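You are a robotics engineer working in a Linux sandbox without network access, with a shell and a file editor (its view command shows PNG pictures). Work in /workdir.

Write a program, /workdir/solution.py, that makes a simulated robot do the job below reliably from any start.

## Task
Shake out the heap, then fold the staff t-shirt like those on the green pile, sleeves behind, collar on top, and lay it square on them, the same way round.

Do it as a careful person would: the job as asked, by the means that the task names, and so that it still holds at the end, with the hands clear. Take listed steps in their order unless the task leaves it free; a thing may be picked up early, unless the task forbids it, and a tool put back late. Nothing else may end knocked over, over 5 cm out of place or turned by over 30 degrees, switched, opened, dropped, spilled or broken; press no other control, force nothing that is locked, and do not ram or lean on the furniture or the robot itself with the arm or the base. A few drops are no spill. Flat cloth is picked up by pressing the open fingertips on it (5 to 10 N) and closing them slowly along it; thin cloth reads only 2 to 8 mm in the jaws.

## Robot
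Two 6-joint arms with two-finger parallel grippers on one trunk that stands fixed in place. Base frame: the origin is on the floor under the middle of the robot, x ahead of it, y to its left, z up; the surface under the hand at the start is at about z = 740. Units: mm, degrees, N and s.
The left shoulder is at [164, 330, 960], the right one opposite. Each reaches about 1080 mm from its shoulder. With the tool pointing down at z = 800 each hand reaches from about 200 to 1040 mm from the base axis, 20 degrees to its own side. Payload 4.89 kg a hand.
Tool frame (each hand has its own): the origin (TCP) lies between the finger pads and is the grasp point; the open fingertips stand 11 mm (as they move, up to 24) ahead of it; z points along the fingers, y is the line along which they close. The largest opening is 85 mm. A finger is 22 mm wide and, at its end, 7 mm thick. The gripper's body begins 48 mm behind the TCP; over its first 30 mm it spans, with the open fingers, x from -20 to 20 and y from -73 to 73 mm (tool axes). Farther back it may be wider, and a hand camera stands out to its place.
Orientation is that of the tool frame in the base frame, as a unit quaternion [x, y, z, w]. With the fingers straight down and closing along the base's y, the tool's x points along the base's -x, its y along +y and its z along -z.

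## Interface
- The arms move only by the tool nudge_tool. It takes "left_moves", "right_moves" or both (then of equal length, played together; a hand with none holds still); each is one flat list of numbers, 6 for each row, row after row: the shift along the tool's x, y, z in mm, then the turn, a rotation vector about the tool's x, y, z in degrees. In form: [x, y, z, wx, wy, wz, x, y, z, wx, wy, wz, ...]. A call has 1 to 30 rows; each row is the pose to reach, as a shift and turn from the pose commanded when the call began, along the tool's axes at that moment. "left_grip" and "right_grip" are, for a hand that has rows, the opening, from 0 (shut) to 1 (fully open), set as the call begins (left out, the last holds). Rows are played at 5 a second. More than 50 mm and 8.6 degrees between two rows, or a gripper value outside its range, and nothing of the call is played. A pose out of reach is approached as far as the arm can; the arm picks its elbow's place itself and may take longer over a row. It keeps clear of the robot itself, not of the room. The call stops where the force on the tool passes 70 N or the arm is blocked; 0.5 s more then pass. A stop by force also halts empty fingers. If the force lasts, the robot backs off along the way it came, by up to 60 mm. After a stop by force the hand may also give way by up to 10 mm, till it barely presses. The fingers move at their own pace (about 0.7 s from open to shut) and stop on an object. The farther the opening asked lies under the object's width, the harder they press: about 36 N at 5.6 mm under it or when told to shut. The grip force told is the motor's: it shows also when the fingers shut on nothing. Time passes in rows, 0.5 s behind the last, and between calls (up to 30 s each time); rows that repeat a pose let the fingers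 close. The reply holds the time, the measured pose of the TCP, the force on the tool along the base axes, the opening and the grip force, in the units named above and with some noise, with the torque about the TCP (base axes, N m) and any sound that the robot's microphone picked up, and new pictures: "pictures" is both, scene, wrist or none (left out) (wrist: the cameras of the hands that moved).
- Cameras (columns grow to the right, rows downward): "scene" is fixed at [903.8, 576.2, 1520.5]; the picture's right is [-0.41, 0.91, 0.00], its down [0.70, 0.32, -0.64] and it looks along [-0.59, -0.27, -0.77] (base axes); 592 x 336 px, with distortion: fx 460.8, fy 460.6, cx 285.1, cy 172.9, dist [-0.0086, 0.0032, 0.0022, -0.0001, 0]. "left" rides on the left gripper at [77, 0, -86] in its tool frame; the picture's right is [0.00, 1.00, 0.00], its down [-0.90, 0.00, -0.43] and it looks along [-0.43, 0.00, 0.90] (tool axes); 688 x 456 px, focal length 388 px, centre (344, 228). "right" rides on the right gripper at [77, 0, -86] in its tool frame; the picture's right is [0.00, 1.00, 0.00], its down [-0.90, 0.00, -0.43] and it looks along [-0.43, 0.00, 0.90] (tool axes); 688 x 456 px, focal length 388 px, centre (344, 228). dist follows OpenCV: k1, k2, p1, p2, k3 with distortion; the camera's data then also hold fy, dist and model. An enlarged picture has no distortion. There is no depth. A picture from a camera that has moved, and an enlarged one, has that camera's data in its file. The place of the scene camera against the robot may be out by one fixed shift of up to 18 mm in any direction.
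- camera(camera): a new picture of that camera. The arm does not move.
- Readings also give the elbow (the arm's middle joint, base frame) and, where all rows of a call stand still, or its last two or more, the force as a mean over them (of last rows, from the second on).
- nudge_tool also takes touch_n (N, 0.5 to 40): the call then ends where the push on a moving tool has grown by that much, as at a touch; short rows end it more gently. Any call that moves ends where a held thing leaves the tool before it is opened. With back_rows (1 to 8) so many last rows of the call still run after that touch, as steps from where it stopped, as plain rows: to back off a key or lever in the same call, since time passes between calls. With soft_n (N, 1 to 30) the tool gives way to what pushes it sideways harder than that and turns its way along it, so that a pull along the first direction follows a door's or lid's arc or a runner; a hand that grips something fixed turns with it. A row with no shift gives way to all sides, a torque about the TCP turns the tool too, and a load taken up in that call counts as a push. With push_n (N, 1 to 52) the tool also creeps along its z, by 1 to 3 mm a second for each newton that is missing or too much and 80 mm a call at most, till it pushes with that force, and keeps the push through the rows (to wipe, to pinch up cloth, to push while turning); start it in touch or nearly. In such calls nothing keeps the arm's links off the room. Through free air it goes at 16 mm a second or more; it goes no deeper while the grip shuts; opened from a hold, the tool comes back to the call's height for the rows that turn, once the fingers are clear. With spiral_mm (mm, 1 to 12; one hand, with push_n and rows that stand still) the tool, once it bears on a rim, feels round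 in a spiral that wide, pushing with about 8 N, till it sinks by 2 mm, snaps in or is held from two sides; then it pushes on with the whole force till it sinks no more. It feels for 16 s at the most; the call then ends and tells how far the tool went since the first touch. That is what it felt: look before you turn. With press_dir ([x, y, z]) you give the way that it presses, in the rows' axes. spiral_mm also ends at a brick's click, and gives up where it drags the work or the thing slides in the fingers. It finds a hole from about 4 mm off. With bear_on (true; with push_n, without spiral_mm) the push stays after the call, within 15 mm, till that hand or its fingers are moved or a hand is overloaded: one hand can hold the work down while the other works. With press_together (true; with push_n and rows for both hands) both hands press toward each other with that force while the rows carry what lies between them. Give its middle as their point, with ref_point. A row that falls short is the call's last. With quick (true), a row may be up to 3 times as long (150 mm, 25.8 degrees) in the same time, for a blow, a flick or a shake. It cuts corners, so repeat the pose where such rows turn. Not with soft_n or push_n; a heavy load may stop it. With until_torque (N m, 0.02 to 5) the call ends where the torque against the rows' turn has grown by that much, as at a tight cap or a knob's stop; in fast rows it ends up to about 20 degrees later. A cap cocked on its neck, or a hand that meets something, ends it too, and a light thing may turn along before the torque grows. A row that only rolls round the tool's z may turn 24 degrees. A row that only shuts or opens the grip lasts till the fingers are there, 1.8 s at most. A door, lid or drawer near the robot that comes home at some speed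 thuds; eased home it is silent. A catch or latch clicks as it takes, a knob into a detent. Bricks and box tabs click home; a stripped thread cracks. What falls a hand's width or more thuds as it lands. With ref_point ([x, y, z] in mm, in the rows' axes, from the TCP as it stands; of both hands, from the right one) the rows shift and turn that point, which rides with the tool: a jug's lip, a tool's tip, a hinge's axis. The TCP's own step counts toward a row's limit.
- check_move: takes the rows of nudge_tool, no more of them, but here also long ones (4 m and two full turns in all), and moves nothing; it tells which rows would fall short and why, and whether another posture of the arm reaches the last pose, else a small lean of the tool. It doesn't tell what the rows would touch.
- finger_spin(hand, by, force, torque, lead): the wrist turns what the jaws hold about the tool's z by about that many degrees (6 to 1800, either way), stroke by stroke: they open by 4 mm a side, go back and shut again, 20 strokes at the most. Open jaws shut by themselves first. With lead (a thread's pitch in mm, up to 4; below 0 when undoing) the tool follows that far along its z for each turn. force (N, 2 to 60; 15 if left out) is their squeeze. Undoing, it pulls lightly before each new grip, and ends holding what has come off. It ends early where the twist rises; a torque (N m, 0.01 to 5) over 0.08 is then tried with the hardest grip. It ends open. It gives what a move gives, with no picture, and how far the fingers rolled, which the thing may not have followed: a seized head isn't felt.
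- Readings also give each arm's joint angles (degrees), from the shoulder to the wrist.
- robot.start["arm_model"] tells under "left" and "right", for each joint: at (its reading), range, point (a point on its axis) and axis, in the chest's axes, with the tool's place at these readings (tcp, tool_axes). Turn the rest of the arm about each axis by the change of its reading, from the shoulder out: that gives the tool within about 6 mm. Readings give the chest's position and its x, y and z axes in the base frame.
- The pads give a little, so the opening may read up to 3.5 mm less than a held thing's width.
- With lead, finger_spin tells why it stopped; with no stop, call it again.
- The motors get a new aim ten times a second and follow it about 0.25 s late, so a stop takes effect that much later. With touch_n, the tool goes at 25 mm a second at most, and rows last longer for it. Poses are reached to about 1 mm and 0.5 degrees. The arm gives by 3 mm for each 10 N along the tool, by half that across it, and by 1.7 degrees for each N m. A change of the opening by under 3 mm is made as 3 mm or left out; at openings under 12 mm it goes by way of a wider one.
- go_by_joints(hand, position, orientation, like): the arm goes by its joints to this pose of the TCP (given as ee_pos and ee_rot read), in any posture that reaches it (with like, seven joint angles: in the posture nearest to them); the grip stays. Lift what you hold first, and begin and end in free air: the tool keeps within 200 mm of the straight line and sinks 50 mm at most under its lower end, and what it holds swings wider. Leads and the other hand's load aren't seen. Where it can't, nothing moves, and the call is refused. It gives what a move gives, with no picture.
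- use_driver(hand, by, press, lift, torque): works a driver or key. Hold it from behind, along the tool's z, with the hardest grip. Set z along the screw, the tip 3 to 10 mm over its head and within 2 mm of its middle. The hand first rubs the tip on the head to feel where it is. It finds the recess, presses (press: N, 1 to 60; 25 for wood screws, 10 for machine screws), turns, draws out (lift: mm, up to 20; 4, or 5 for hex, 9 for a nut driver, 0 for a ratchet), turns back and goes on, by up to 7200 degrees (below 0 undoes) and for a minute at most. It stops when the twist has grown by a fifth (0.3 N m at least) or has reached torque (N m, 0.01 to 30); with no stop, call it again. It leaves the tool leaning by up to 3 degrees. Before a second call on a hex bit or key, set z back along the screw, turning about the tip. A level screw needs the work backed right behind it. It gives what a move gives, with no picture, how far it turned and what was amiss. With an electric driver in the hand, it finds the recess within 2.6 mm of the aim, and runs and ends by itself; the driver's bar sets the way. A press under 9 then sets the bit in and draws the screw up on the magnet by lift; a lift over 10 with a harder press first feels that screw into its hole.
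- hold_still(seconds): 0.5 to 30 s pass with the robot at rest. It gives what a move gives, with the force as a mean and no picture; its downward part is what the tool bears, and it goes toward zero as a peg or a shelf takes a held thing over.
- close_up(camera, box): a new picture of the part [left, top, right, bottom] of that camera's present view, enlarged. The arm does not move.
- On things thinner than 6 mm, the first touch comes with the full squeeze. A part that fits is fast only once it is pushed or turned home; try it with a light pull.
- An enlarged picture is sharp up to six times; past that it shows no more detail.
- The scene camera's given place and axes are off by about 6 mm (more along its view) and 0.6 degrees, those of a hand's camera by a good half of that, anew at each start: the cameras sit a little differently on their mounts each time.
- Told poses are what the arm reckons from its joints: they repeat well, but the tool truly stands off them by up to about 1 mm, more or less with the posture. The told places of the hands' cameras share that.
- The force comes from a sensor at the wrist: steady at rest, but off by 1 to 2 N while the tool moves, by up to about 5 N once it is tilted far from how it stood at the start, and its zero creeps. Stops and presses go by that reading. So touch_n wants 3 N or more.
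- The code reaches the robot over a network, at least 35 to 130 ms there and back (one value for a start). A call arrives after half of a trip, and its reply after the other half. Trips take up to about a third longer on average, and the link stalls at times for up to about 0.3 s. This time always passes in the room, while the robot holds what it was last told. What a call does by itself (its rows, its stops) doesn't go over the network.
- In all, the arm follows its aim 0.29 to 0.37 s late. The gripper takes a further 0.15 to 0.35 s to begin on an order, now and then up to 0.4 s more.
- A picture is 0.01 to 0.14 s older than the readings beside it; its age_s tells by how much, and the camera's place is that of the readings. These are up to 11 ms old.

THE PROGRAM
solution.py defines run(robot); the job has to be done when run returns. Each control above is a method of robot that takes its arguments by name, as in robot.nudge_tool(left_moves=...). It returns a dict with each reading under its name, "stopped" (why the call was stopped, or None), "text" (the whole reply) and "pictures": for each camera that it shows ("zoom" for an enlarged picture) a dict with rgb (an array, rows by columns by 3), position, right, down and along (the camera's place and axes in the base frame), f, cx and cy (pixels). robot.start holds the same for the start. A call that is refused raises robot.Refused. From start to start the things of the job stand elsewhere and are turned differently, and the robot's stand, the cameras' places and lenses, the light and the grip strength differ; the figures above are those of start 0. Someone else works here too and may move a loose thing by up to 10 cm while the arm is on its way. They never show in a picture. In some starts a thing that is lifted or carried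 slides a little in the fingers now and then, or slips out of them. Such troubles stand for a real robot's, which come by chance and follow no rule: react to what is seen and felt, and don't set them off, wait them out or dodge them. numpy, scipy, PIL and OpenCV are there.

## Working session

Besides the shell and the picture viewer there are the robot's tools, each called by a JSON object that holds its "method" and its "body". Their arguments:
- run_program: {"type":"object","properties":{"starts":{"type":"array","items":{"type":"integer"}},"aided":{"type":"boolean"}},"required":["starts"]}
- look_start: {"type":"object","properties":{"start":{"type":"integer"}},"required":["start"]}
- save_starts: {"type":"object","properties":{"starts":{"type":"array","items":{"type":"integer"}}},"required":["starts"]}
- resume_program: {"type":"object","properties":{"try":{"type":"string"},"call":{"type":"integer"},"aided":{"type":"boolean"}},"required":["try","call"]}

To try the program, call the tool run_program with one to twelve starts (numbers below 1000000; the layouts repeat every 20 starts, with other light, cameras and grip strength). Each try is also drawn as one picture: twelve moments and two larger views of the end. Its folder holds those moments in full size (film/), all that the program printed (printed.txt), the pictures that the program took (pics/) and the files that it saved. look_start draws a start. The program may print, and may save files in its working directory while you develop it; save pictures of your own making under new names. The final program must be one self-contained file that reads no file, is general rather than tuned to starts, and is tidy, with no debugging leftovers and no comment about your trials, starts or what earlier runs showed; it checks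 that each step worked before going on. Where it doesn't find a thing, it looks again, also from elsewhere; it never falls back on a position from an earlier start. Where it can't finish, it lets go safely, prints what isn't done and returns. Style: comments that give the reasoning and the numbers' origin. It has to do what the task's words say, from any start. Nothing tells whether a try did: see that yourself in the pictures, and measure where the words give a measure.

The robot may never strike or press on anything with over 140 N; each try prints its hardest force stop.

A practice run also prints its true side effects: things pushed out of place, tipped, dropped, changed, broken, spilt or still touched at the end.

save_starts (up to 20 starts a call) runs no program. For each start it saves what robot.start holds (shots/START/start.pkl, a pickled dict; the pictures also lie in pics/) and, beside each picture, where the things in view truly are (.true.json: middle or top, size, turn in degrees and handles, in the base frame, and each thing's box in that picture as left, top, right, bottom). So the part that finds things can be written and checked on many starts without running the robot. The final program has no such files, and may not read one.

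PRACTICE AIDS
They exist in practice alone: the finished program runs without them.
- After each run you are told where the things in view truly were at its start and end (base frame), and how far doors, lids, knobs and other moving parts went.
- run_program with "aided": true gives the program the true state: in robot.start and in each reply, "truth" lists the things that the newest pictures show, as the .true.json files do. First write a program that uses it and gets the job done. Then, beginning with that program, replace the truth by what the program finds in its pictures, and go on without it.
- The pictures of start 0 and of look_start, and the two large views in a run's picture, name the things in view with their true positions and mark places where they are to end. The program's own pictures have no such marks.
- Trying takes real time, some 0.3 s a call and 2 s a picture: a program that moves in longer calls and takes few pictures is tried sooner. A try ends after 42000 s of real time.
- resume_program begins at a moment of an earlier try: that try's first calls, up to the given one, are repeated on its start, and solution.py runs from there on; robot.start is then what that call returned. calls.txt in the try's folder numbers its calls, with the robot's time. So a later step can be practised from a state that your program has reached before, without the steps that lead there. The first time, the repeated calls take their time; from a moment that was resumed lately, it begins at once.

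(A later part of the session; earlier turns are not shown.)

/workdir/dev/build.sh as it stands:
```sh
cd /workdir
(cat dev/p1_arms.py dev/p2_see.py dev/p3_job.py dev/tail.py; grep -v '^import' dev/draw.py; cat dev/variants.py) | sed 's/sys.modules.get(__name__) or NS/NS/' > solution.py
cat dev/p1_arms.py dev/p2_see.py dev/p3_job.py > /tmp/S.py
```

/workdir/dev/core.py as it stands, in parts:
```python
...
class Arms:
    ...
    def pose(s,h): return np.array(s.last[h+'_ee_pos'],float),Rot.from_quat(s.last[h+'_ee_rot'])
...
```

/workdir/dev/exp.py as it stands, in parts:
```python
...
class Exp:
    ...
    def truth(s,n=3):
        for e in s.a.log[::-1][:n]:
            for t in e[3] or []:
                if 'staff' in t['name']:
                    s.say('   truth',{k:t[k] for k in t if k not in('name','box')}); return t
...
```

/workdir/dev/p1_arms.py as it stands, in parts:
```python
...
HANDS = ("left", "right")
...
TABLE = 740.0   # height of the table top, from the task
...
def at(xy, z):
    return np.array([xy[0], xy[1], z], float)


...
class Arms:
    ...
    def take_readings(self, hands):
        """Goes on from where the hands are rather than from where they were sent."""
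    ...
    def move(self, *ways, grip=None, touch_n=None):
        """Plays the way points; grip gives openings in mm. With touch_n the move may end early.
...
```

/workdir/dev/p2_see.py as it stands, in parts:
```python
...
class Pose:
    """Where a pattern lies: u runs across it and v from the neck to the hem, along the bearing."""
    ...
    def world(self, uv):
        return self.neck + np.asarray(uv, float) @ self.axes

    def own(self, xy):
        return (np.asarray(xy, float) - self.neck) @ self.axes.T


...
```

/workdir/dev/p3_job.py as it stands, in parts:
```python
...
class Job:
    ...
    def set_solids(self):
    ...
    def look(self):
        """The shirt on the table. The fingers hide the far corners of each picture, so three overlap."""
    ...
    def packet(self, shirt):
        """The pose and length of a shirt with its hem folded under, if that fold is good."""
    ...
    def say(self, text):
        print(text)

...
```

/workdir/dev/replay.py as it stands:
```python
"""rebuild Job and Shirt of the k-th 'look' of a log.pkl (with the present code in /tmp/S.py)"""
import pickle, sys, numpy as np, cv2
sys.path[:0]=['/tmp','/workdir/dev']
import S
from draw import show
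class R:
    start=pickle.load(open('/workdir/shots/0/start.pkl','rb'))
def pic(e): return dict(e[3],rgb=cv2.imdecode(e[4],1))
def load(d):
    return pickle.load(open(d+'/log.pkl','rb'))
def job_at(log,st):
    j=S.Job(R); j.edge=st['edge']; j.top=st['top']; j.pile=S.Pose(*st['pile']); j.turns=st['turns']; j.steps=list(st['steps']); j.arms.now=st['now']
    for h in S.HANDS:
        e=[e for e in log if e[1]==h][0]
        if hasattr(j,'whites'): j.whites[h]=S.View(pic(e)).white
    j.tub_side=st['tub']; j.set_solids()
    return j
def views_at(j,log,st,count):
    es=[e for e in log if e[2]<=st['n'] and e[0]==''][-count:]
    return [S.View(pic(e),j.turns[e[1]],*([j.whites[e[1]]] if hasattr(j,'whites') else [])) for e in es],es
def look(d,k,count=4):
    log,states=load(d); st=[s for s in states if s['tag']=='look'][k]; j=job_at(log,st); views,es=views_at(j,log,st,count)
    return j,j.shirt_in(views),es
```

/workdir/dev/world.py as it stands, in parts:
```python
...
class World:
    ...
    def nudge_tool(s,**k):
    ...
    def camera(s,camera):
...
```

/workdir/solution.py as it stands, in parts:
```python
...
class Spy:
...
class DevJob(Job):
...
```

View /tmp/m.png

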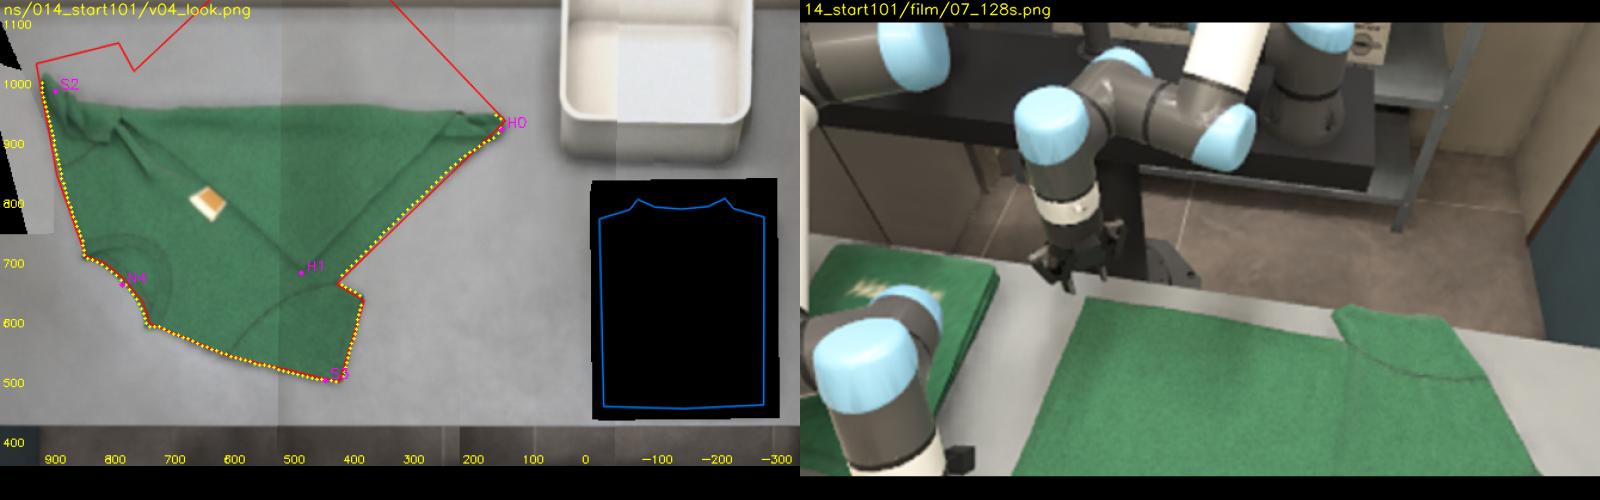

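```bash
cd /workdir; sed -n 80,88p runs/014_start119/calls.txt; cp dev/p3_job.py dev/p3_job_b1.py; cp dev/p2_see.py dev/p2_see_b1.py; cp dev/p1_arms.py dev/p1_arms_b1.py
python - <<'E'
import sys,pickle; sys.path.insert(0,'/workdir/dev')
from replay import *
d='/workdir/runs/014_start119'; log,states=load(d); st=[s for s in states if s['tag']=='look'][-1]
j,sh,es=look(d,len([s for s in states if s['tag']=='look'])-1); pose,collar,fold=j.packet(sh); print(pose.neck,pose.way,collar,fold,st['n'])
t=[t for e in es for t in e[5] if 'staff' in t['name']][-1]; print([pose.own(q[:2]).round() for q in t['own_corners']])
pickle.dump(dict(edge=j.edge,top=779.,pile=st['pile'],turns=j.turns,tub=j.tub_side,packet=(pose.neck,pose.way,collar,fold)),open('/workdir/dev/st119.pkl','wb'))
E
cat > dev/xhead.py <<'E'

# ================================================================ experiments from a resumed moment
def restore(robot,name):
    spy=Spy(robot); job=DevJob(spy); st=pickle.load(open(f'/workdir/dev/{name}.pkl','rb'))
    job.edge,job.top,job.pile,job.turns,job.tub_side=st['edge'],st['top'],Pose(*st['pile']),st['turns'],st['tub']; job.set_solids(); job.st=st
    return job
def run(robot):
    lines=open('/workdir/dev/queue.txt').read().strip().split('\n')
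    if not lines[0]: print('queue empty'); return
    open('/workdir/dev/queue.txt','w').write('\n'.join(lines[1:])); print(lines[0])
    scope=dict(globals(),robot=robot); exec(open('/workdir/dev/x.py').read(),scope)
    try: exec(lines[0],scope)
    except Exception: print(traceback.format_exc())
E
cat > dev/x.py <<'E'
def brief(job,tag):
    l=job.arms.last; job.say(f"{tag}: "+' '.join(f"{h[0]} z{l[h+'_ee_pos'][2]:.1f} F{l[h+'_force'][2]} w{l[h+'_grip_width']}" for h in HANDS)+(' STOP '+l['stopped'] if l['stopped'] else ''))
def short(w): return 57-np.sqrt(57**2-max(w/2-6.2,0)**2)
def trial(opening,depth=0,push=None,stages=(),edge=False,v=88,shift=0):
    job=restore(robot,'st119'); a=job.arms; pose=Pose(*job.st['packet'][:2])
    P={'left':pose.world((-147,v)),'right':pose.world((147,v))}; yaw={'left':-90 if edge else 0,'right':90 if edge else 0}
    def way(z,dv=0,du=0,**k): return dict({h:(at(P[h]+dv*pose.axes[1]+du*pose.axes[0]*s,TABLE+z),yaw[h],np.zeros(2)) for h,s in zip(HANDS,(-1,1))},**k)
    G=lambda w:{h:w for h in HANDS}
    z0=-0.5-short(opening)-depth
    a.move(way(130),way(z0+40,speed=400),way(z0+40),grip=G(opening)); a.take_readings(HANDS)
    a.move(way(z0+12,speed=150),way(z0+(2 if push else 0),speed=40)); brief(job,'on')
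    if push:
        rows=[x for k in range(6) for x in (0,0,0,0,0,0)]
        mv={h+'_moves':[x for k in range(1,7) for x in (*a.aim[h][1].inv().apply(at(min(k/4,1)*shift*pose.axes[1],0)),0,0,0)] for h in HANDS}
        a.last=job.spy.nudge_tool(**mv,left_grip=0,right_grip=0,push_n=push); brief(job,'shut'); a.take_readings(HANDS)
        a.move(way(40,shift,speed=120))
    else:
        for w in stages:
            z0=-0.5-short(w)-depth; a.move(way(z0,rows=2),grip=G(w)); brief(job,f'at {w}')
        a.move(way(z0+1,rows=2),way(z0+3,shift,rows=2),way(z0+6,shift,rows=2),way(40,shift,speed=120),grip=G(0))
    brief(job,'up')
    for h in HANDS: job.spy.camera(h)
    a.move(way(200,70,2,speed=300),way(200,70,2)); brief(job,'high')
    for h in HANDS: job.spy.camera(h)
    print('hem corners (right, left)',job.spy.truth['own_corners'][:2])
E
cat > dev/xbuild.sh <<'E'
cd /workdir; sh dev/build.sh; cat dev/xhead.py >> solution.py
E
sh dev/xbuild.sh
cat > dev/queue.txt <<'E'
trial(85,push=8)
trial(64)
trial(85,stages=(72,58,44,30))
trial(85,push=8,edge=True,v=64,shift=18)
trial(42,depth=6)
E
cp dev/queue.txt /tmp/q.txt
cat > /tmp/t.py <<'E'
import sys,os; sys.path.insert(0,'/workdir/dev'); os.makedirs('/tmp/fk/x',exist_ok=True); os.chdir('/tmp/fk/x')
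import world, importlib.util
spec=importlib.util.spec_from_file_location('solution','/workdir/solution.py'); m=importlib.util.module_from_spec(spec); spec.loader.exec_module(m)
for k in range(int(sys.argv[1])):
    w=world.World(19); w.r.update(left_ee_pos=[435,66,1264],right_ee_pos=[435,-176,1264]); w.start=dict(w.start,**{k:w.r[k] for k in('left_ee_pos','right_ee_pos')}); m.run(w); print(w.warn)
E
python /tmp/t.py 5 2>&1 | grep -v 'File\|\^\^\|exec'; cp /tmp/q.txt dev/queue.txt
```

```text
80 118.1 s camera
81 118.2 s camera
82 119.9 s nudge_tool
83 120.0 s camera
84 121.7 s nudge_tool
85 121.7 s camera
86 126.2 s nudge_tool
87 127.4 s nudge_tool
88 130.4 s nudge_tool
packet: length 371, collar -5, skew -0.9, waviness 1.7
[347.32162962 337.97257632] -0.044660680026966104 -5.385566399887007 365.1708866705281 85
[array([245.,  51.]), array([-231.,   55.]), array([-264.,  142.]), array([275., 116.])]
trial(85,push=8)
on: l z752.4 F0.0 w85.0 r z752.4 F0.0 w85.0
shut: l z752.4 F0.0 w3.0 r z752.4 F0.0 w3.0
up: l z804.0 F0.0 w3.0 r z804.0 F0.0 w3.0
high: l z964.0 F0.0 w3.0 r z964.0 F0.0 w3.0
Traceback (most recent call last):
TypeError: 'NoneType' object is not subscriptable

[]
trial(64)
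on: l z757.3 F0.0 w64.0 r z757.3 F0.0 w64.0
up: l z804.0 F0.0 w3.0 r z804.0 F0.0 w3.0
high: l z964.0 F0.0 w3.0 r z964.0 F0.0 w3.0
Traceback (most recent call last):
TypeError: 'NoneType' object is not subscriptable

[]
trial(85,stages=(72,58,44,30))
on: l z750.4 F0.0 w85.0 r z750.4 F0.0 w85.0
at 72: l z755.1 F0.0 w72.0 r z755.1 F0.0 w72.0
at 58: l z758.7 F0.0 w58.0 r z758.7 F0.0 w58.0
at 44: l z761.3 F0.0 w44.00000000000001 r z761.3 F0.0 w44.00000000000001
at 30: l z762.8 F0.0 w30.000000000000004 r z762.8 F0.0 w30.000000000000004
up: l z804.0 F0.0 w3.0 r z804.0 F0.0 w3.0
high: l z964.0 F0.0 w3.0 r z964.0 F0.0 w3.0
Traceback (most recent call last):
TypeError: 'NoneType' object is not subscriptable

[]
trial(85,push=8,edge=True,v=64,shift=18)
on: l z752.4 F0.0 w85.0 r z752.4 F0.0 w85.0
shut: l z752.4 F0.0 w3.0 r z752.4 F0.0 w3.0
up: l z804.0 F0.0 w3.0 r z804.0 F0.0 w3.0
high: l z964.0 F0.0 w3.0 r z964.0 F0.0 w3.0
Traceback (most recent call last):
TypeError: 'NoneType' object is not subscriptable

[]
trial(42,depth=6)
on: l z755.5 F0.0 w42.0 r z755.5 F0.0 w42.0
up: l z804.0 F0.0 w3.0 r z804.0 F0.0 w3.0
high: l z964.0 F0.0 w3.0 r z964.0 F0.0 w3.0
Traceback (most recent call last):
TypeError: 'NoneType' object is not subscriptable

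[]
```

```bash
cd /workdir; ls; ls dev; cat dev/queue.txt; cat dev/x.py; cat dev/xhead.py; cat dev/xbuild.sh; wc -l dev/p*.py
```

```text
dev
pics
runs
shots
solution.py
start0
__pycache__
build.sh
core.py
draw.py
exp.py
fake.py
fk.sh
geo.py
lib0.py
lock_t1_0
lock_t1_1
mont.py
p1_arms.py
p1_arms_b1.py
p2_see.py
p2_see_b1.py
p3_job.py
p3_job_b1.py
pinches.py
queue.txt
replay.py
st119.pkl
tail.py
variants.py
world.py
x.py
xbuild.sh
xhead.py
trial(85,push=8)
trial(64)
trial(85,stages=(72,58,44,30))
trial(85,push=8,edge=True,v=64,shift=18)
trial(42,depth=6)
def brief(job,tag):
    l=job.arms.last; job.say(f"{tag}: "+' '.join(f"{h[0]} z{l[h+'_ee_pos'][2]:.1f} F{l[h+'_force'][2]} w{l[h+'_grip_width']}" for h in HANDS)+(' STOP '+l['stopped'] if l['stopped'] else ''))
def short(w): return 57-np.sqrt(57**2-max(w/2-6.2,0)**2)
def trial(opening,depth=0,push=None,stages=(),edge=False,v=88,shift=0):
    job=restore(robot,'st119'); a=job.arms; pose=Pose(*job.st['packet'][:2])
    P={'left':pose.world((-147,v)),'right':pose.world((147,v))}; yaw={'left':-90 if edge else 0,'right':90 if edge else 0}
    def way(z,dv=0,du=0,**k): return dict({h:(at(P[h]+dv*pose.axes[1]+du*pose.axes[0]*s,TABLE+z),yaw[h],np.zeros(2)) for h,s in zip(HANDS,(-1,1))},**k)
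    G=lambda w:{h:w for h in HANDS}
    z0=-0.5-short(opening)-depth
    a.move(way(130),way(z0+40,speed=400),way(z0+40),grip=G(opening)); a.take_readings(HANDS)
    a.move(way(z0+12,speed=150),way(z0+(2 if push else 0),speed=40)); brief(job,'on')
    if push:
        rows=[x for k in range(6) for x in (0,0,0,0,0,0)]
        mv={h+'_moves':[x for k in range(1,7) for x in (*a.aim[h][1].inv().apply(at(min(k/4,1)*shift*pose.axes[1],0)),0,0,0)] for h in HANDS}
        a.last=job.spy.nudge_tool(**mv,left_grip=0,right_grip=0,push_n=push); brief(job,'shut'); a.take_readings(HANDS)
        a.move(way(40,shift,speed=120))
    else:
        for w in stages:
            z0=-0.5-short(w)-depth; a.move(way(z0,rows=2),grip=G(w)); brief(job,f'at {w}')
        a.move(way(z0+1,rows=2),way(z0+3,shift,rows=2),way(z0+6,shift,rows=2),way(40,shift,speed=120),grip=G(0))
    brief(job,'up')
    for h in HANDS: job.spy.camera(h)
    a.move(way(200,70,2,speed=300),way(200,70,2)); brief(job,'high')
    for h in HANDS: job.spy.camera(h)
    print('hem corners (right, left)',job.spy.truth['own_corners'][:2])

# ================================================================ experiments from a resumed moment
def restore(robot,name):
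    spy=Spy(robot); job=DevJob(spy); st=pickle.load(open(f'/workdir/dev/{name}.pkl','rb'))
    job.edge,job.top,job.pile,job.turns,job.tub_side=st['edge'],st['top'],Pose(*st['pile']),st['turns'],st['tub']; job.set_solids(); job.st=st
    return job
def run(robot):
    lines=open('/workdir/dev/queue.txt').read().strip().split('\n')
    if not lines[0]: print('queue empty'); return
    open('/workdir/dev/queue.txt','w').write('\n'.join(lines[1:])); print(lines[0])
    scope=dict(globals(),robot=robot); exec(open('/workdir/dev/x.py').read(),scope)
    try: exec(lines[0],scope)
    except Exception: print(traceback.format_exc())
cd /workdir; sh dev/build.sh; cat dev/xhead.py >> solution.py
   233 dev/p1_arms.py
   233 dev/p1_arms_b1.py
   319 dev/p2_see.py
   319 dev/p2_see_b1.py
   465 dev/p3_job.py
   465 dev/p3_job_b1.py
    11 dev/pinches.py
  2045 total
```

```bash
cd /workdir; cat dev/p1_arms.py
```

```text
import itertools

import cv2
import numpy as np
from scipy import ndimage, optimize, spatial
from scipy.spatial.transform import Rotation as Rot

HANDS = ("left", "right")
UP = np.array([0.0, 0.0, 1.0])
TABLE = 740.0   # height of the table top, from the task


def norm(v):
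    return float(np.linalg.norm(v))


def unit(v):
    return np.asarray(v, float) / max(norm(v), 1e-9)


def bearing(v):
    return float(np.degrees(np.arctan2(v[1], v[0])))


def along(degrees):
    return np.array([np.cos(np.radians(degrees)), np.sin(np.radians(degrees))])


def at(xy, z):
    return np.array([xy[0], xy[1], z], float)


def distances(places, place):
    return np.linalg.norm(places - place, axis=-1)


def wrap(degrees, period=360.0):
    return (degrees + period / 2) % period - period / 2


# ------------------------------------------------------------------------------ the arms' shape
# Lengths are those of robot.start["arm_model"]: each arm works in an upright plane through its
# base axis, with the wrist 134 mm and the upper arm 138 mm to the inner side of that plane.
BASE = {"left": np.array([60.0, 420.0, 960.0]), "right": np.array([60.0, -420.0, 960.0])}
INNER = {"left": -1.0, "right": 1.0}
UPPER_ARM, FOREARM, WRIST_STEP, WRIST_TO_TCP = 425.0, 392.0, 100.0, 242.0
STRETCH = 798.0     # shoulder to wrist; 817 is the straight arm, which moves badly
TIP = 24.0          # the shut fingertips stand this far ahead of the TCP
# Radii of upper arm, elbow, forearm, two wrist links, gripper, fingers and camera, with the
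# margin that check_move keeps between the arms included.
RADII = np.repeat([86.0, 72, 54, 54, 48, 50, 33, 20], 6)
# The same for the room's solids; the fingers are meant to touch.
BULK = np.repeat([75.0, 62, 48, 48, 48, 46, 0, 42], 6)
LEANS = np.array([[0.0, 0.0]] + [amount * along(way) for amount in (10, 20, 30, 42, 56, 72)
                                 for way in range(0, 360, 30)])


def attitude(yaw, lean=(0.0, 0.0)):
    """Fingers down and closing along the bearing yaw + 90, then tipped so that they point
    towards the level vector lean, by its length in degrees."""
    lean = np.asarray(lean, float)
    tilt = np.stack([lean[..., 1], -lean[..., 0], 0 * lean[..., 0]], -1)
    return Rot.from_rotvec(tilt, degrees=True) * Rot.from_euler("yz", [180, yaw], degrees=True)


def heading(hand, p):
    """Bearing of the arm's plane when its wrist is above p."""
    d = np.asarray(p, float)[..., :2] - BASE[hand][:2]
    offset = np.arcsin(INNER[hand] * 134 / np.maximum(np.linalg.norm(d, axis=-1), 150))
    return np.degrees(np.arctan2(d[..., 1], d[..., 0]) - offset)


def arm_shape(hand, tip, yaw, leans):
    """For each lean: points along the links, and the distance from shoulder to wrist."""
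    axes = attitude(yaw, leans).as_matrix()
    x, z = axes[..., 0], axes[..., 2]
    tcp = tip - TIP * z
    wrist = tcp - WRIST_TO_TCP * z
    a = np.radians(heading(hand, wrist))
    normal = np.stack([-np.sin(a), np.cos(a), 0 * a], -1)
    step = np.cross(z, normal)
    middle = wrist - WRIST_STEP * step / np.linalg.norm(step, axis=-1, keepdims=True)
    first = middle - 134 * INNER[hand] * normal
    stretch = np.linalg.norm(first - BASE[hand], axis=-1, keepdims=True)
    out, span = (first - BASE[hand]) / stretch, np.minimum(stretch, UPPER_ARM + FOREARM)
    foot = (UPPER_ARM ** 2 - FOREARM ** 2 + span ** 2) / (2 * span)
    elbow = BASE[hand] + foot * out + np.sqrt(np.maximum(UPPER_ARM ** 2 - foot ** 2, 0)) * np.cross(out, normal)
    inner = 138 * INNER[hand] * normal
    links = [(BASE[hand] + inner, elbow + inner), (elbow + inner, elbow), (elbow, first), (first, middle),
             (middle, wrist), (wrist - 20 * z, tcp - 70 * z), (tcp - 70 * z, tcp + 10 * z),
             (tcp - 86 * z, tcp - 86 * z + 77 * x)]
    return np.stack([p + t * (q - p) for p, q in links for t in np.linspace(0, 1, 6)], 1), stretch[:, 0]


def gap(one, other):
    """Room left between two arms given as points along their links."""
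    return float((np.linalg.norm(one[:, None] - other[None], axis=2) - RADII[:, None] - RADII[None]).min())


def best_pair(options):
    """Of each hand's (cost, fault, pose, shape), the cheapest two that keep clear of each other.
    Returns the poses and by how many mm they break a limit."""
    best = (np.inf,)
    ranked = [sorted(options[hand], key=lambda option: option[0])[:40] for hand in HANDS]
    for left, right in sorted(itertools.product(*ranked), key=lambda pair: pair[0][0] + pair[1][0]):
        if left[0] + right[0] >= best[0]:
            break
        room = gap(left[3], right[3])
        cost = left[0] + right[0] + 3 * max(45 - room, 0) + 200 * (room < 22)
        if cost < best[0]:
            best = (cost, {"left": left[2], "right": right[2]}, max(left[1], right[1], 25 - room))
    return best[1:]


class Setback(Exception):
    """A step did not come out as planned; the job looks again and goes on from what it sees."""


class Arms:
    """Moves the fingertips along way points, and leans each tool as reach and room demand.
    A hand's pose is (fingertip, yaw, lean)."""

    def __init__(self, robot):
        self.robot, self.last = robot, robot.start
        self.solids = []    # (lowest corner, highest corner) of what the links must keep off
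        self.aim, self.now = {}, {hand: (None, 0.0) for hand in HANDS}
        self.take_readings(HANDS)

    def take_readings(self, hands):
        """Goes on from where the hands are rather than from where they were sent."""
        for hand in hands:
            p, turn = np.array(self.last[hand + "_ee_pos"], float), Rot.from_quat(self.last[hand + "_ee_rot"])
            z, before = turn.apply(UP), self.now[hand][1]
            lean = unit(z[:2]) * np.degrees(np.arccos(np.clip(-z[2], -1, 1)))
            yaw = -(attitude(0, lean).inv() * turn).as_rotvec(degrees=True)[2]
            self.aim[hand] = (p, turn)
            self.now[hand] = (p + TIP * z, before + wrap(yaw - before), lean)

    def tip(self, hand):
        return self.now[hand][0]

    def holding(self):
        """The hands with cloth in them: it reads 2 to 8 mm, a thick bunch more, empty jaws 0."""
        return [hand for hand in HANDS if 0.8 < self.last[hand + "_grip_width"] < 25]

    def push(self, hand):
        return self.last[hand + "_force"][2]

    def picture(self, camera):
        return self.robot.camera(camera=camera)["pictures"][camera]

    def options(self, hand, tip, yaw, leans, costs):
        """What best_pair wants, for each lean; the fault is by how many mm one arm breaks its limits."""
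        shape, stretch = arm_shape(hand, tip, yaw, leans)
        wrist = shape[:, 29]
        fault = np.maximum(stretch - STRETCH, 0)
        # A wrist near its own base axis swings the elbow about, towards the room's fittings.
        fault += np.maximum(290 - distances(wrist[:, :2], BASE[hand][:2]), 0)
        fault += np.maximum(np.abs(yaw - heading(hand, wrist)) - 168, 0) * 5   # the last joint ends at 175
        for low, high in self.solids:
            fault += np.maximum(BULK - distances(shape, shape.clip(low, high)), 0).max(1)
        return [(cost + 5 * bad + 200 * (bad >= 4), bad, (tip, yaw, lean), links) for cost, bad, lean, links in zip(costs, fault, leans, shape)]

    def free_options(self, hand, tip, yaw, before):
        """Any lean will do; a small one, and one like the last, is better."""
        leans = np.vstack([LEANS, before])
        return self.options(hand, tip, yaw, leans, distances(leans, 0) + 0.6 * distances(leans, before))

    def plan(self, ways, now):
        """Rows for way points, and their worst fault. A way point gives (tip, yaw) or (tip, yaw, lean)
        for a hand or both, and the speed in mm/s or the least number of rows."""
        rows, worst = [], 0.0
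        for way in ways:
            start = now
            goal = {h: (np.array(way[h][0], float), way[h][1], (*way[h], None)[2]) if h in way else start[h] for h in HANDS}
            length = max(norm(goal[h][0] - start[h][0]) for h in HANDS)
            turn = max(abs(goal[h][1] - start[h][1]) for h in HANDS)
            count = max(int(np.ceil(max(5 * length / way.get("speed", 600), turn / 20))), way.get("rows", 1))
            stages = min(count, int(np.ceil(max(length / 80, turn / 40, 1))))
            for stage in range(1, stages + 1):
                done, options = round(count * stage / stages), {}
                for h in HANDS:
                    tip, yaw = (a + (b - a) * done / count for a, b in zip(start[h][:2], goal[h][:2]))
                    if goal[h][2] is None or (h in way and stage < stages):
                        options[h] = self.free_options(h, tip, yaw, now[h][2])
                    else:
                        options[h] = self.options(h, tip, yaw, np.array([goal[h][2]], float), [0])
                end, fault = best_pair(options)
                swing = max(np.hypot(end[h][1] - now[h][1], norm(end[h][2] - now[h][2])) for h in HANDS)
                steps = max(done - round(count * (stage - 1) / stages), int(np.ceil(swing / 23)))
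                rows += [{h: tuple(a + (b - a) * k / steps for a, b in zip(now[h], end[h])) for h in HANDS}
                         for k in range(1, steps + 1)]
                now, worst = end, max(worst, fault)
        return rows, worst

    def move(self, *ways, grip=None, touch_n=None):
        """Plays the way points; grip gives openings in mm. With touch_n the move may end early.
        Raises Setback if it is cut short otherwise, or if cloth slips out."""
        grip = grip or {}
        hands = [h for h in HANDS if h in grip or any(h in way for way in ways)]
        held = set(self.holding()) - set(grip)
        rows, _ = self.plan(ways, self.now)
        for first in range(0, len(rows), 30):
            part, aims = rows[first:first + 30], {}
            call = {hand + "_grip": opening / 85 for hand, opening in grip.items()}
            if touch_n:
                call["touch_n"] = touch_n
            for hand in hands:
                p0, turn0 = self.aim[hand]
                turns = [attitude(*row[hand][1:]) for row in part]
                poses = [(p0, turn0)] + [(row[hand][0] - TIP * turn.apply(UP), turn) for row, turn in zip(part, turns)]
                call[hand + "_moves"] = [float(v) for p, turn in poses[1:] for v in (
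                    *turn0.inv().apply(p - p0), *(turn0.inv() * turn).as_rotvec(degrees=True))]
                if any(norm(b[0] - a[0]) > 49.9 or np.degrees((a[1].inv() * b[1]).magnitude()) > 8.5
                       for a, b in zip(poses, poses[1:])):
                    call["quick"] = True
                aims[hand] = poses[-1]
            try:
                self.last = self.robot.nudge_tool(**call)
            except self.robot.Refused as refusal:
                raise Setback("a move was refused: %s" % refusal)
            stopped = self.last["stopped"]
            if stopped or "out of reach" in self.last["text"]:
                self.take_readings(hands)
            else:
                self.aim.update(aims)
                self.now = part[-1]
            if held - set(self.holding()):
                raise Setback("the cloth slipped out")
            if stopped and touch_n:
                return
            if stopped or any(norm(self.aim[h][0] - aims[h][0]) > 20 for h in hands):
                raise Setback("a move was cut short: %s" % (stopped or "out of reach"))
```

```bash
cd /workdir; cat dev/p2_see.py
```

```text
# ------------------------------------------------------------------------------ seeing from above
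CELL = 2.0
ORIGIN = np.array([100.0, -650.0])
GRID = (580, 1050)  # rows along x and columns along y: the table and the floor round it
# One open finger in a hand camera's picture, with a margin; the other is its mirror image.
FINGER = np.array([(168, 272), (220, 272), (228, 345), (185, 456), (0, 456), (0, 408), (50, 394), (95, 358), (135, 303)])


def to_mm(cells):
    return np.asarray(cells, float) * CELL + ORIGIN


def to_cell(xy):
    return (np.asarray(xy, float) - ORIGIN) / CELL


def points(mask):
    return to_mm(np.argwhere(mask))


def sample(grid, xy):
    return ndimage.map_coordinates(grid.astype(np.float32), np.atleast_2d(to_cell(xy)).T, order=1)


def disc(radius):
    return cv2.getStructuringElement(cv2.MORPH_ELLIPSE, (2 * int(radius / CELL) + 1,) * 2)


def blobs(mask, least):
    """The connected parts of a mask that have at least this area, largest first."""
    labels, _ = ndimage.label(mask)
    area = np.bincount(labels.ravel())[1:] * CELL ** 2
    return [labels == k + 1 for k in np.argsort(-area) if area[k] >= least]


def greenness(rgb):
    """About 0.15 on the shirts and 0 on the table, in light or shade."""
    return (rgb[..., 1] - np.maximum(rgb[..., 0], rgb[..., 2])) / (rgb.sum(-1) + 0.06)


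def is_cup(rgb):
    """The orange cup of the print: red far above blue, unlike the cream tub or the brown floor."""
    return (rgb[..., 0] - rgb[..., 2] > 0.2 * rgb.sum(-1)) & (rgb[..., 0] > 0.6)


class View:
    """A hand camera's picture, with its colours scaled so that the table is (1, 1, 1)."""

    def __init__(self, picture, turn=(0.0, 0.0, 0.0)):
        rgb = picture["rgb"].astype(np.float32)
        level = np.percentile(rgb, 75)
        self.dim = level < 45
        rgb = cv2.GaussianBlur(rgb, (0, 0), 2.0 if self.dim else 0.6) / max(level, 1.0)   # dim pictures are grainy
        self.clear = np.zeros(rgb.shape[:2], np.uint8)
        self.clear[3:-3, 3:-3] = 1
        cv2.fillPoly(self.clear, [FINGER, FINGER * [-1, 1] + [rgb.shape[1], 0]], 0)
        plain = rgb[(self.clear > 0) & (greenness(rgb) < 0.04)]
        light = plain.sum(1)
        table = light >= max(np.median(light), 0.6 * np.percentile(light, 92))     # the floor is far darker
        self.rgb = rgb / np.maximum(np.median(plain[table], axis=0), 0.02)
        self.position = np.array(picture["position"], float)
        self.lens = np.array([[picture["f"], 0, picture["cx"]], [0, picture["f"], picture["cy"]], [0, 0, 1]])
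        self.axes = Rot.from_rotvec(turn, degrees=True).as_matrix() @ [picture[k] for k in ("right", "down", "along")]

    def flatten(self, z):
        """The picture laid on the level z, and how steeply each cell is seen (0 where it is not)."""
        cells = np.column_stack([[0, CELL, 0], [CELL, 0, 0], at(ORIGIN, z) - self.position])
        rgb, seen = (cv2.warpPerspective(image, self.lens @ self.axes @ cells, GRID[::-1],
                                         flags=cv2.WARP_INVERSE_MAP | cv2.INTER_LINEAR) for image in (self.rgb, self.clear))
        x, y = (ORIGIN[k] + CELL * np.arange(GRID[k]) - self.position[k] for k in (0, 1))
        steep = 1 / (1 + (x[:, None] ** 2 + y[None] ** 2) / (self.position[2] - z) ** 2)
        return rgb, seen * steep * (0.3 if self.dim else 1.0)

    def shade(self, corners, z):
        """The cells of the level z that lie behind a solid with these corners."""
        rays = corners - self.position
        ends = self.position[:2] + rays[:, :2] * (z - self.position[2]) / rays[:, 2:]
        hidden = np.zeros(GRID, np.uint8)
        cv2.fillConvexPoly(hidden, cv2.convexHull(np.round(to_cell(ends)[:, ::-1]).astype(np.int32)), 1)
        return hidden > 0


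class Map:
    """Several views on one level, each cell from the steepest. hidden: corners of a solid to leave out."""

    def __init__(self, views, z, hidden=None):
        self.rgb, best = np.zeros(GRID + (3,), np.float32), np.zeros(GRID)
        for view in views:
            rgb, steep = view.flatten(z)
            if hidden is not None:
                steep[view.shade(hidden, z)] = 0
            self.rgb[steep > best] = rgb[steep > best]
            best = np.maximum(best, steep)
        self.seen = best > 0
        self.green = ndimage.binary_opening(greenness(self.rgb) > 0.06, iterations=2)
        self.orange = is_cup(self.rgb) & (cv2.dilate(self.green.astype(np.uint8), disc(30)) > 0)
        # Closing by 10 mm takes in the print's letters where a fold runs through them.
        closed = cv2.morphologyEx((self.green | self.orange).astype(np.uint8), cv2.MORPH_CLOSE, disc(10))
        self.cloth = ndimage.binary_fill_holes(closed)

    def prints(self, within=True):
        """For each whole print that shows: the middle of its cup, and the bearing from there to the word."""
        found, white = [], points(self.cloth & ~self.orange & (greenness(self.rgb) < 0.06))
        for blob in blobs(self.orange & within, 450):    # the orange has about 900 square mm
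            cup = points(blob).mean(0)
            near = white[distances(white, cup) < 110] - cup
            down = unit(near.sum(0))
            for _ in range(3):
                word = near[near @ down > 28]
                if len(word) < 150:
                    break
                down = np.linalg.eigh(np.cov(word.T))[1][:, 0]
                down *= np.sign(word.mean(0) @ down)
            else:   # the word is 140 mm long, and its middle 50 mm under the cup's
                across = word @ [down[1], -down[0]]
                if 115 < np.ptp(across) < 170 and abs(across.mean()) < 15 and abs(word.mean(0) @ down - 50) < 14:
                    found.append((cup, bearing(down)))
        return found

    def rim(self, mask, near_edge=0.0):
        """Points every 8 mm along the true outline of a mask, and their outward normals."""
        lines = cv2.findContours(mask.astype(np.uint8), cv2.RETR_EXTERNAL, cv2.CHAIN_APPROX_NONE)[0]
        line = np.vstack([ndimage.gaussian_filter1d(to_mm(part[:, 0, ::-1]), 1.5, axis=0, mode="wrap")[::4] for part in lines])
        soft = cv2.GaussianBlur(mask.astype(np.float32), (0, 0), 3.5)
        normals = -np.column_stack([sample(slope, line) for slope in np.gradient(soft)])
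        normals /= np.linalg.norm(normals, axis=1, keepdims=True) + 1e-9
        true = (sample(self.seen, line + 8 * normals) > 0.9) & (line[:, 0] > near_edge + 4)
        return (line + CELL / 2 * normals)[true], normals[true]


def near_edge(views):
    """x of the table's near edge: the commonest step from the dark floor to the light top."""
    found = []
    for view in views:
        rgb, steep = view.flatten(TABLE)
        light = np.log(cv2.blur(rgb.sum(2), (9, 1)) + 0.06)
        step = (light[4:] - light[:-4]) * (steep[4:] > 0) * (steep[:-4] > 0) * (greenness(rgb)[:-4] < 0.04)
        step = ndimage.uniform_filter1d(step[:275, ::5], 3, axis=0)    # as far as x = 650
        found += list(ORIGIN[0] + CELL * (step.argmax(0)[step.max(0) > 0.25] + 2))
    found = np.array(found)
    if len(found) < 20:
        return None
    commonest = found[np.argmax((np.abs(found[:, None] - found) < 8).sum(1))]
    return float(found[np.abs(found - commonest) < 12].mean())


# ------------------------------------------------------------------------------ patterns
class Pose:
    """Where a pattern lies: u runs across it and v from the neck to the hem, along the bearing."""

    def __init__(self, neck, way):
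        self.neck, self.way = np.array(neck, float), float(way)
        self.axes = np.array([along(way - 90), along(way)])

    def world(self, uv):
        return self.neck + np.asarray(uv, float) @ self.axes

    def own(self, xy):
        return (np.asarray(xy, float) - self.neck) @ self.axes.T


class Pattern:
    """A symmetric outline with the print's cup on its middle line, to be fitted to a partly hidden rim."""

    def __init__(self, half, cup):
        half = np.array(half, float)
        self.corners = np.vstack([half, half[-2:0:-1] * [-1, 1]])
        self.cup = np.array([0.0, cup])
        line, normals = [], []
        for a, b in zip(self.corners, np.roll(self.corners, -1, axis=0)):
            count = max(round(norm(b - a) / 4), 1)
            line += [a + (b - a) * (k + 0.5) / count for k in range(count)]
            normals += [unit(b - a)[::-1] * [1, -1]] * count
        self.line, self.normals = np.array(line), np.array(normals)
        self.tree = spatial.cKDTree(self.line)

    def compare(self, pose, rim, normals, spread):
        """For each rim point: how far it lies outside, how well it matches (0 to 1), the nearest normal."""
        own = pose.own(rim)
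        distance, k = self.tree.query(own)
        outside = ((own - self.line[k]) * self.normals[k]).sum(1)
        normal = self.normals[k] @ pose.axes
        match = np.exp(-0.5 * (distance / spread) ** 2) * ((normal * normals).sum(1) > 0.85)
        return np.where(distance > 6, np.sign(outside) * distance, outside), match, normal

    def from_print(self, cup, way):
        return Pose(cup - self.cup[1] * along(way), way)

    def refine(self, pose, rim, normals, cup=None):
        """Draws the outline onto the rim in ever narrower steps; the cup counts as 160 mm of rim each way."""
        for spread in (26, 20, 16, 13, 10, 10):
            outside, weight, normal = self.compare(pose, rim, normals, spread)
            places, pivot = rim, pose.world(self.cup)
            if cup is not None:
                places, normal = np.vstack([rim, cup, cup]), np.vstack([normal, np.eye(2)])
                outside, weight = np.append(outside, cup - pivot), np.append(weight, [20, 20])
            arm = (places - pivot) / 300
            rows = np.column_stack([normal, arm[:, 0] * normal[:, 1] - arm[:, 1] * normal[:, 0]])
            step = np.linalg.solve(rows.T @ (rows * weight[:, None]) + 0.3 * np.eye(3), rows.T @ (weight * outside))
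            pose = self.from_print(pivot + step[:2], pose.way + np.degrees(step[2] / 300))
        return pose

    def search(self, rim, normals):
        """The pose that matches the longest stretch of rim and leaves the least of it outside."""
        guesses = []
        for way in range(0, 360, 4):    # each pair of points with like normals votes for a place of the neck
            axes = Pose((0, 0), way).axes
            i, j = np.nonzero(normals @ (self.normals[::2] @ axes).T > 0.975)
            cells = np.round((rim[i] - self.line[::2][j] @ axes + 1500) / 14).astype(int).clip(0, 255)
            votes = np.bincount(cells[:, 0] * 256 + cells[:, 1], minlength=256 * 256).reshape(256, 256)
            votes = cv2.blur(votes.astype(np.float32), (2, 2))
            for _ in range(4):
                i, j = np.unravel_index(votes.argmax(), votes.shape)
                guesses.append(Pose((np.array([i, j]) - 0.5) * 14 - 1500, way))
                votes[max(i - 4, 0):i + 5, max(j - 4, 0):j + 5] = 0

        def worth(pose, spread):
            outside, match, _ = self.compare(pose, rim, normals, spread)
            return match.sum() - np.clip((outside - 15) / 30, 0, 1).sum()

        guesses.sort(key=lambda pose: -worth(pose, 18))
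        return max((self.refine(guess, rim, normals) for guess in guesses[:30]), key=lambda pose: worth(pose, 11))

    def matched(self, pose, rim, normals):
        """The rim points that lie on the outline, as (u, v)."""
        return pose.own(rim[self.compare(pose, rim, normals, 12)[1] > 0.4])


# Half outlines in mm, from the middle of the collar round to the middle of the far end, and the v
# of the cup; measured in top views of the spread shirt and of the pile.
SHOULDER, CUFF, HEM = np.array([208.0, 58.0]), np.array([368.0, 162.0]), np.array([243.0, 665.0])
SHIRT = Pattern([(0, 20), (45, 16), (78, 0), SHOULDER, CUFF, (298, 286), (246, 272), HEM, (0, HEM[1])], 228)
PILE = Pattern([(0, 17), (45, 13), (73, 0), (87, 17), (138, 32), (134, 346), (0, 351)], 229)


class Shirt:
    """What a map shows of the shirt on the table."""

    def __init__(self, chart, mask, edge):
        self.chart, self.mask, self.edge = chart, mask, edge
        self.cloth = points(mask)
        self.rim, self.normals = chart.rim(mask, edge)
        prints = chart.prints(mask)
        self.face_up = bool(prints)
        if prints:
            self.printed = SHIRT.from_print(*prints[0])
            chest = self.printed.own(self.rim)[:, 1] < 500      # the cloth shears, so far parts mislead
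            self.pose = SHIRT.refine(self.printed, self.rim[chest], self.normals[chest], prints[0][0])
        else:
            self.pose = SHIRT.search(self.rim, self.normals)
        self.matched = SHIRT.matched(self.pose, self.rim, self.normals)
        self.spill = float((SHIRT.compare(self.pose, self.rim, self.normals, 12)[0] > 30).sum() * 8)
        self.spread = self.covers(230, 70, 630)
        # Heaps and bunches match up to 570 mm by chance, a half-open shirt 900 mm.
        self.known = self.spread > 0.42 and 8 * len(self.matched) - self.spill > (500 if prints else 620)
        # Only a shirt that lies open has no fold to hide its print in.
        self.face_down = self.known and self.spread > 0.85 and not (chart.orange & mask).sum() > 25

    def covers(self, half, first, last):
        """The share of a strip of the pattern, as far as it is on the table, that has cloth."""
        places = self.pose.world([(u, v) for u in np.linspace(-half, half, 31) for v in np.arange(first, last + 1, 10)])
        places = places[(places[:, 0] > self.edge + 6) & (sample(self.chart.seen, places) > 0.9)]
        return float(sample(self.mask, places).mean()) if len(places) > 30 else 0.0

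    def found(self, low, high):
        """The length of rim that matches the pattern within a box of (u, v)."""
        low, high = np.minimum(low, high), np.maximum(low, high)
        return 8 * int(np.all((self.matched >= low) & (self.matched <= high), axis=1).sum())

    def corner(self, uv, outward, radius):
        """The grip for the outermost tip of cloth near a place of the pattern, or None."""
        near = self.cloth[distances(self.cloth, self.pose.world(uv)) < radius]
        if len(near) == 0:
            return None
        tip = near[np.argmax(near @ (np.array(outward) @ self.pose.axes))]
        return grip_at(self.cloth, tip) if distances(self.rim, tip).min() < 14 else None

    def hem_grip(self, side):
        return self.corner(HEM * [side, 1], (side, 1), 110)

    def sleeve_grip(self, side):
        """A grip on the sleeve's top edge, as near to the cuff as that edge lies free."""
        for share, outward, radius in [(1, (1, -0.2), 50)] + [(share, (0.55, -0.84), 30) for share in (0.7, 0.4, 0.1)]:
            uv = (SHOULDER + share * (CUFF - SHOULDER)) * [side, 1]
            grip = self.corner(uv, np.array(outward) * [side, 1], radius)
            if grip and grip[0][0] > self.edge + 15 and self.found(uv - 70, uv + 70) >= 72:
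                return grip
        return None

    def edge_line(self, direction, within):
        """The straight line through the rim that faces a direction of (u, v), inside a box of (u, v):
        its distance along that direction, its skew in degrees, and its waviness in mm; or None."""
        direction = np.array(direction, float)
        own = self.pose.own(self.rim)
        own = own[np.all((own >= np.min(within, 0)) & (own <= np.max(within, 0)), axis=1)
                  & (self.normals @ (direction @ self.pose.axes) > 0.8)]
        if len(own) < 8:
            return None
        across = own @ [direction[1], -direction[0]]
        slope, offset = np.polyfit(across, own @ direction, 1)
        return offset + slope * across.mean(), np.degrees(np.arctan(slope)), np.std(own @ direction - slope * across)

    def tips(self):
        """Grips for the sharp places of the rim, sharpest first; a lone corner is thinner than a fold."""
        kernel = disc(45).astype(np.float32)
        share = sample(cv2.filter2D(self.mask.astype(np.float32), -1, kernel / kernel.sum()), self.rim)
        tips = []
        for tip in self.rim[np.argsort(share)]:
            if tip[0] > self.edge + 15 and all(norm(tip - other) > 60 for other in tips):
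                tips.append(tip)
        return [grip_at(self.cloth, tip) for tip in tips[:8]]


def grip_at(cloth, tip):
    """A place 22 mm inside a tip of cloth, and the bearing across the tip for the fingers to close along."""
    inward = unit(cloth[distances(cloth, tip) < 45].mean(0) - tip)
    return tip + 22 * inward, bearing(inward) + 90
```

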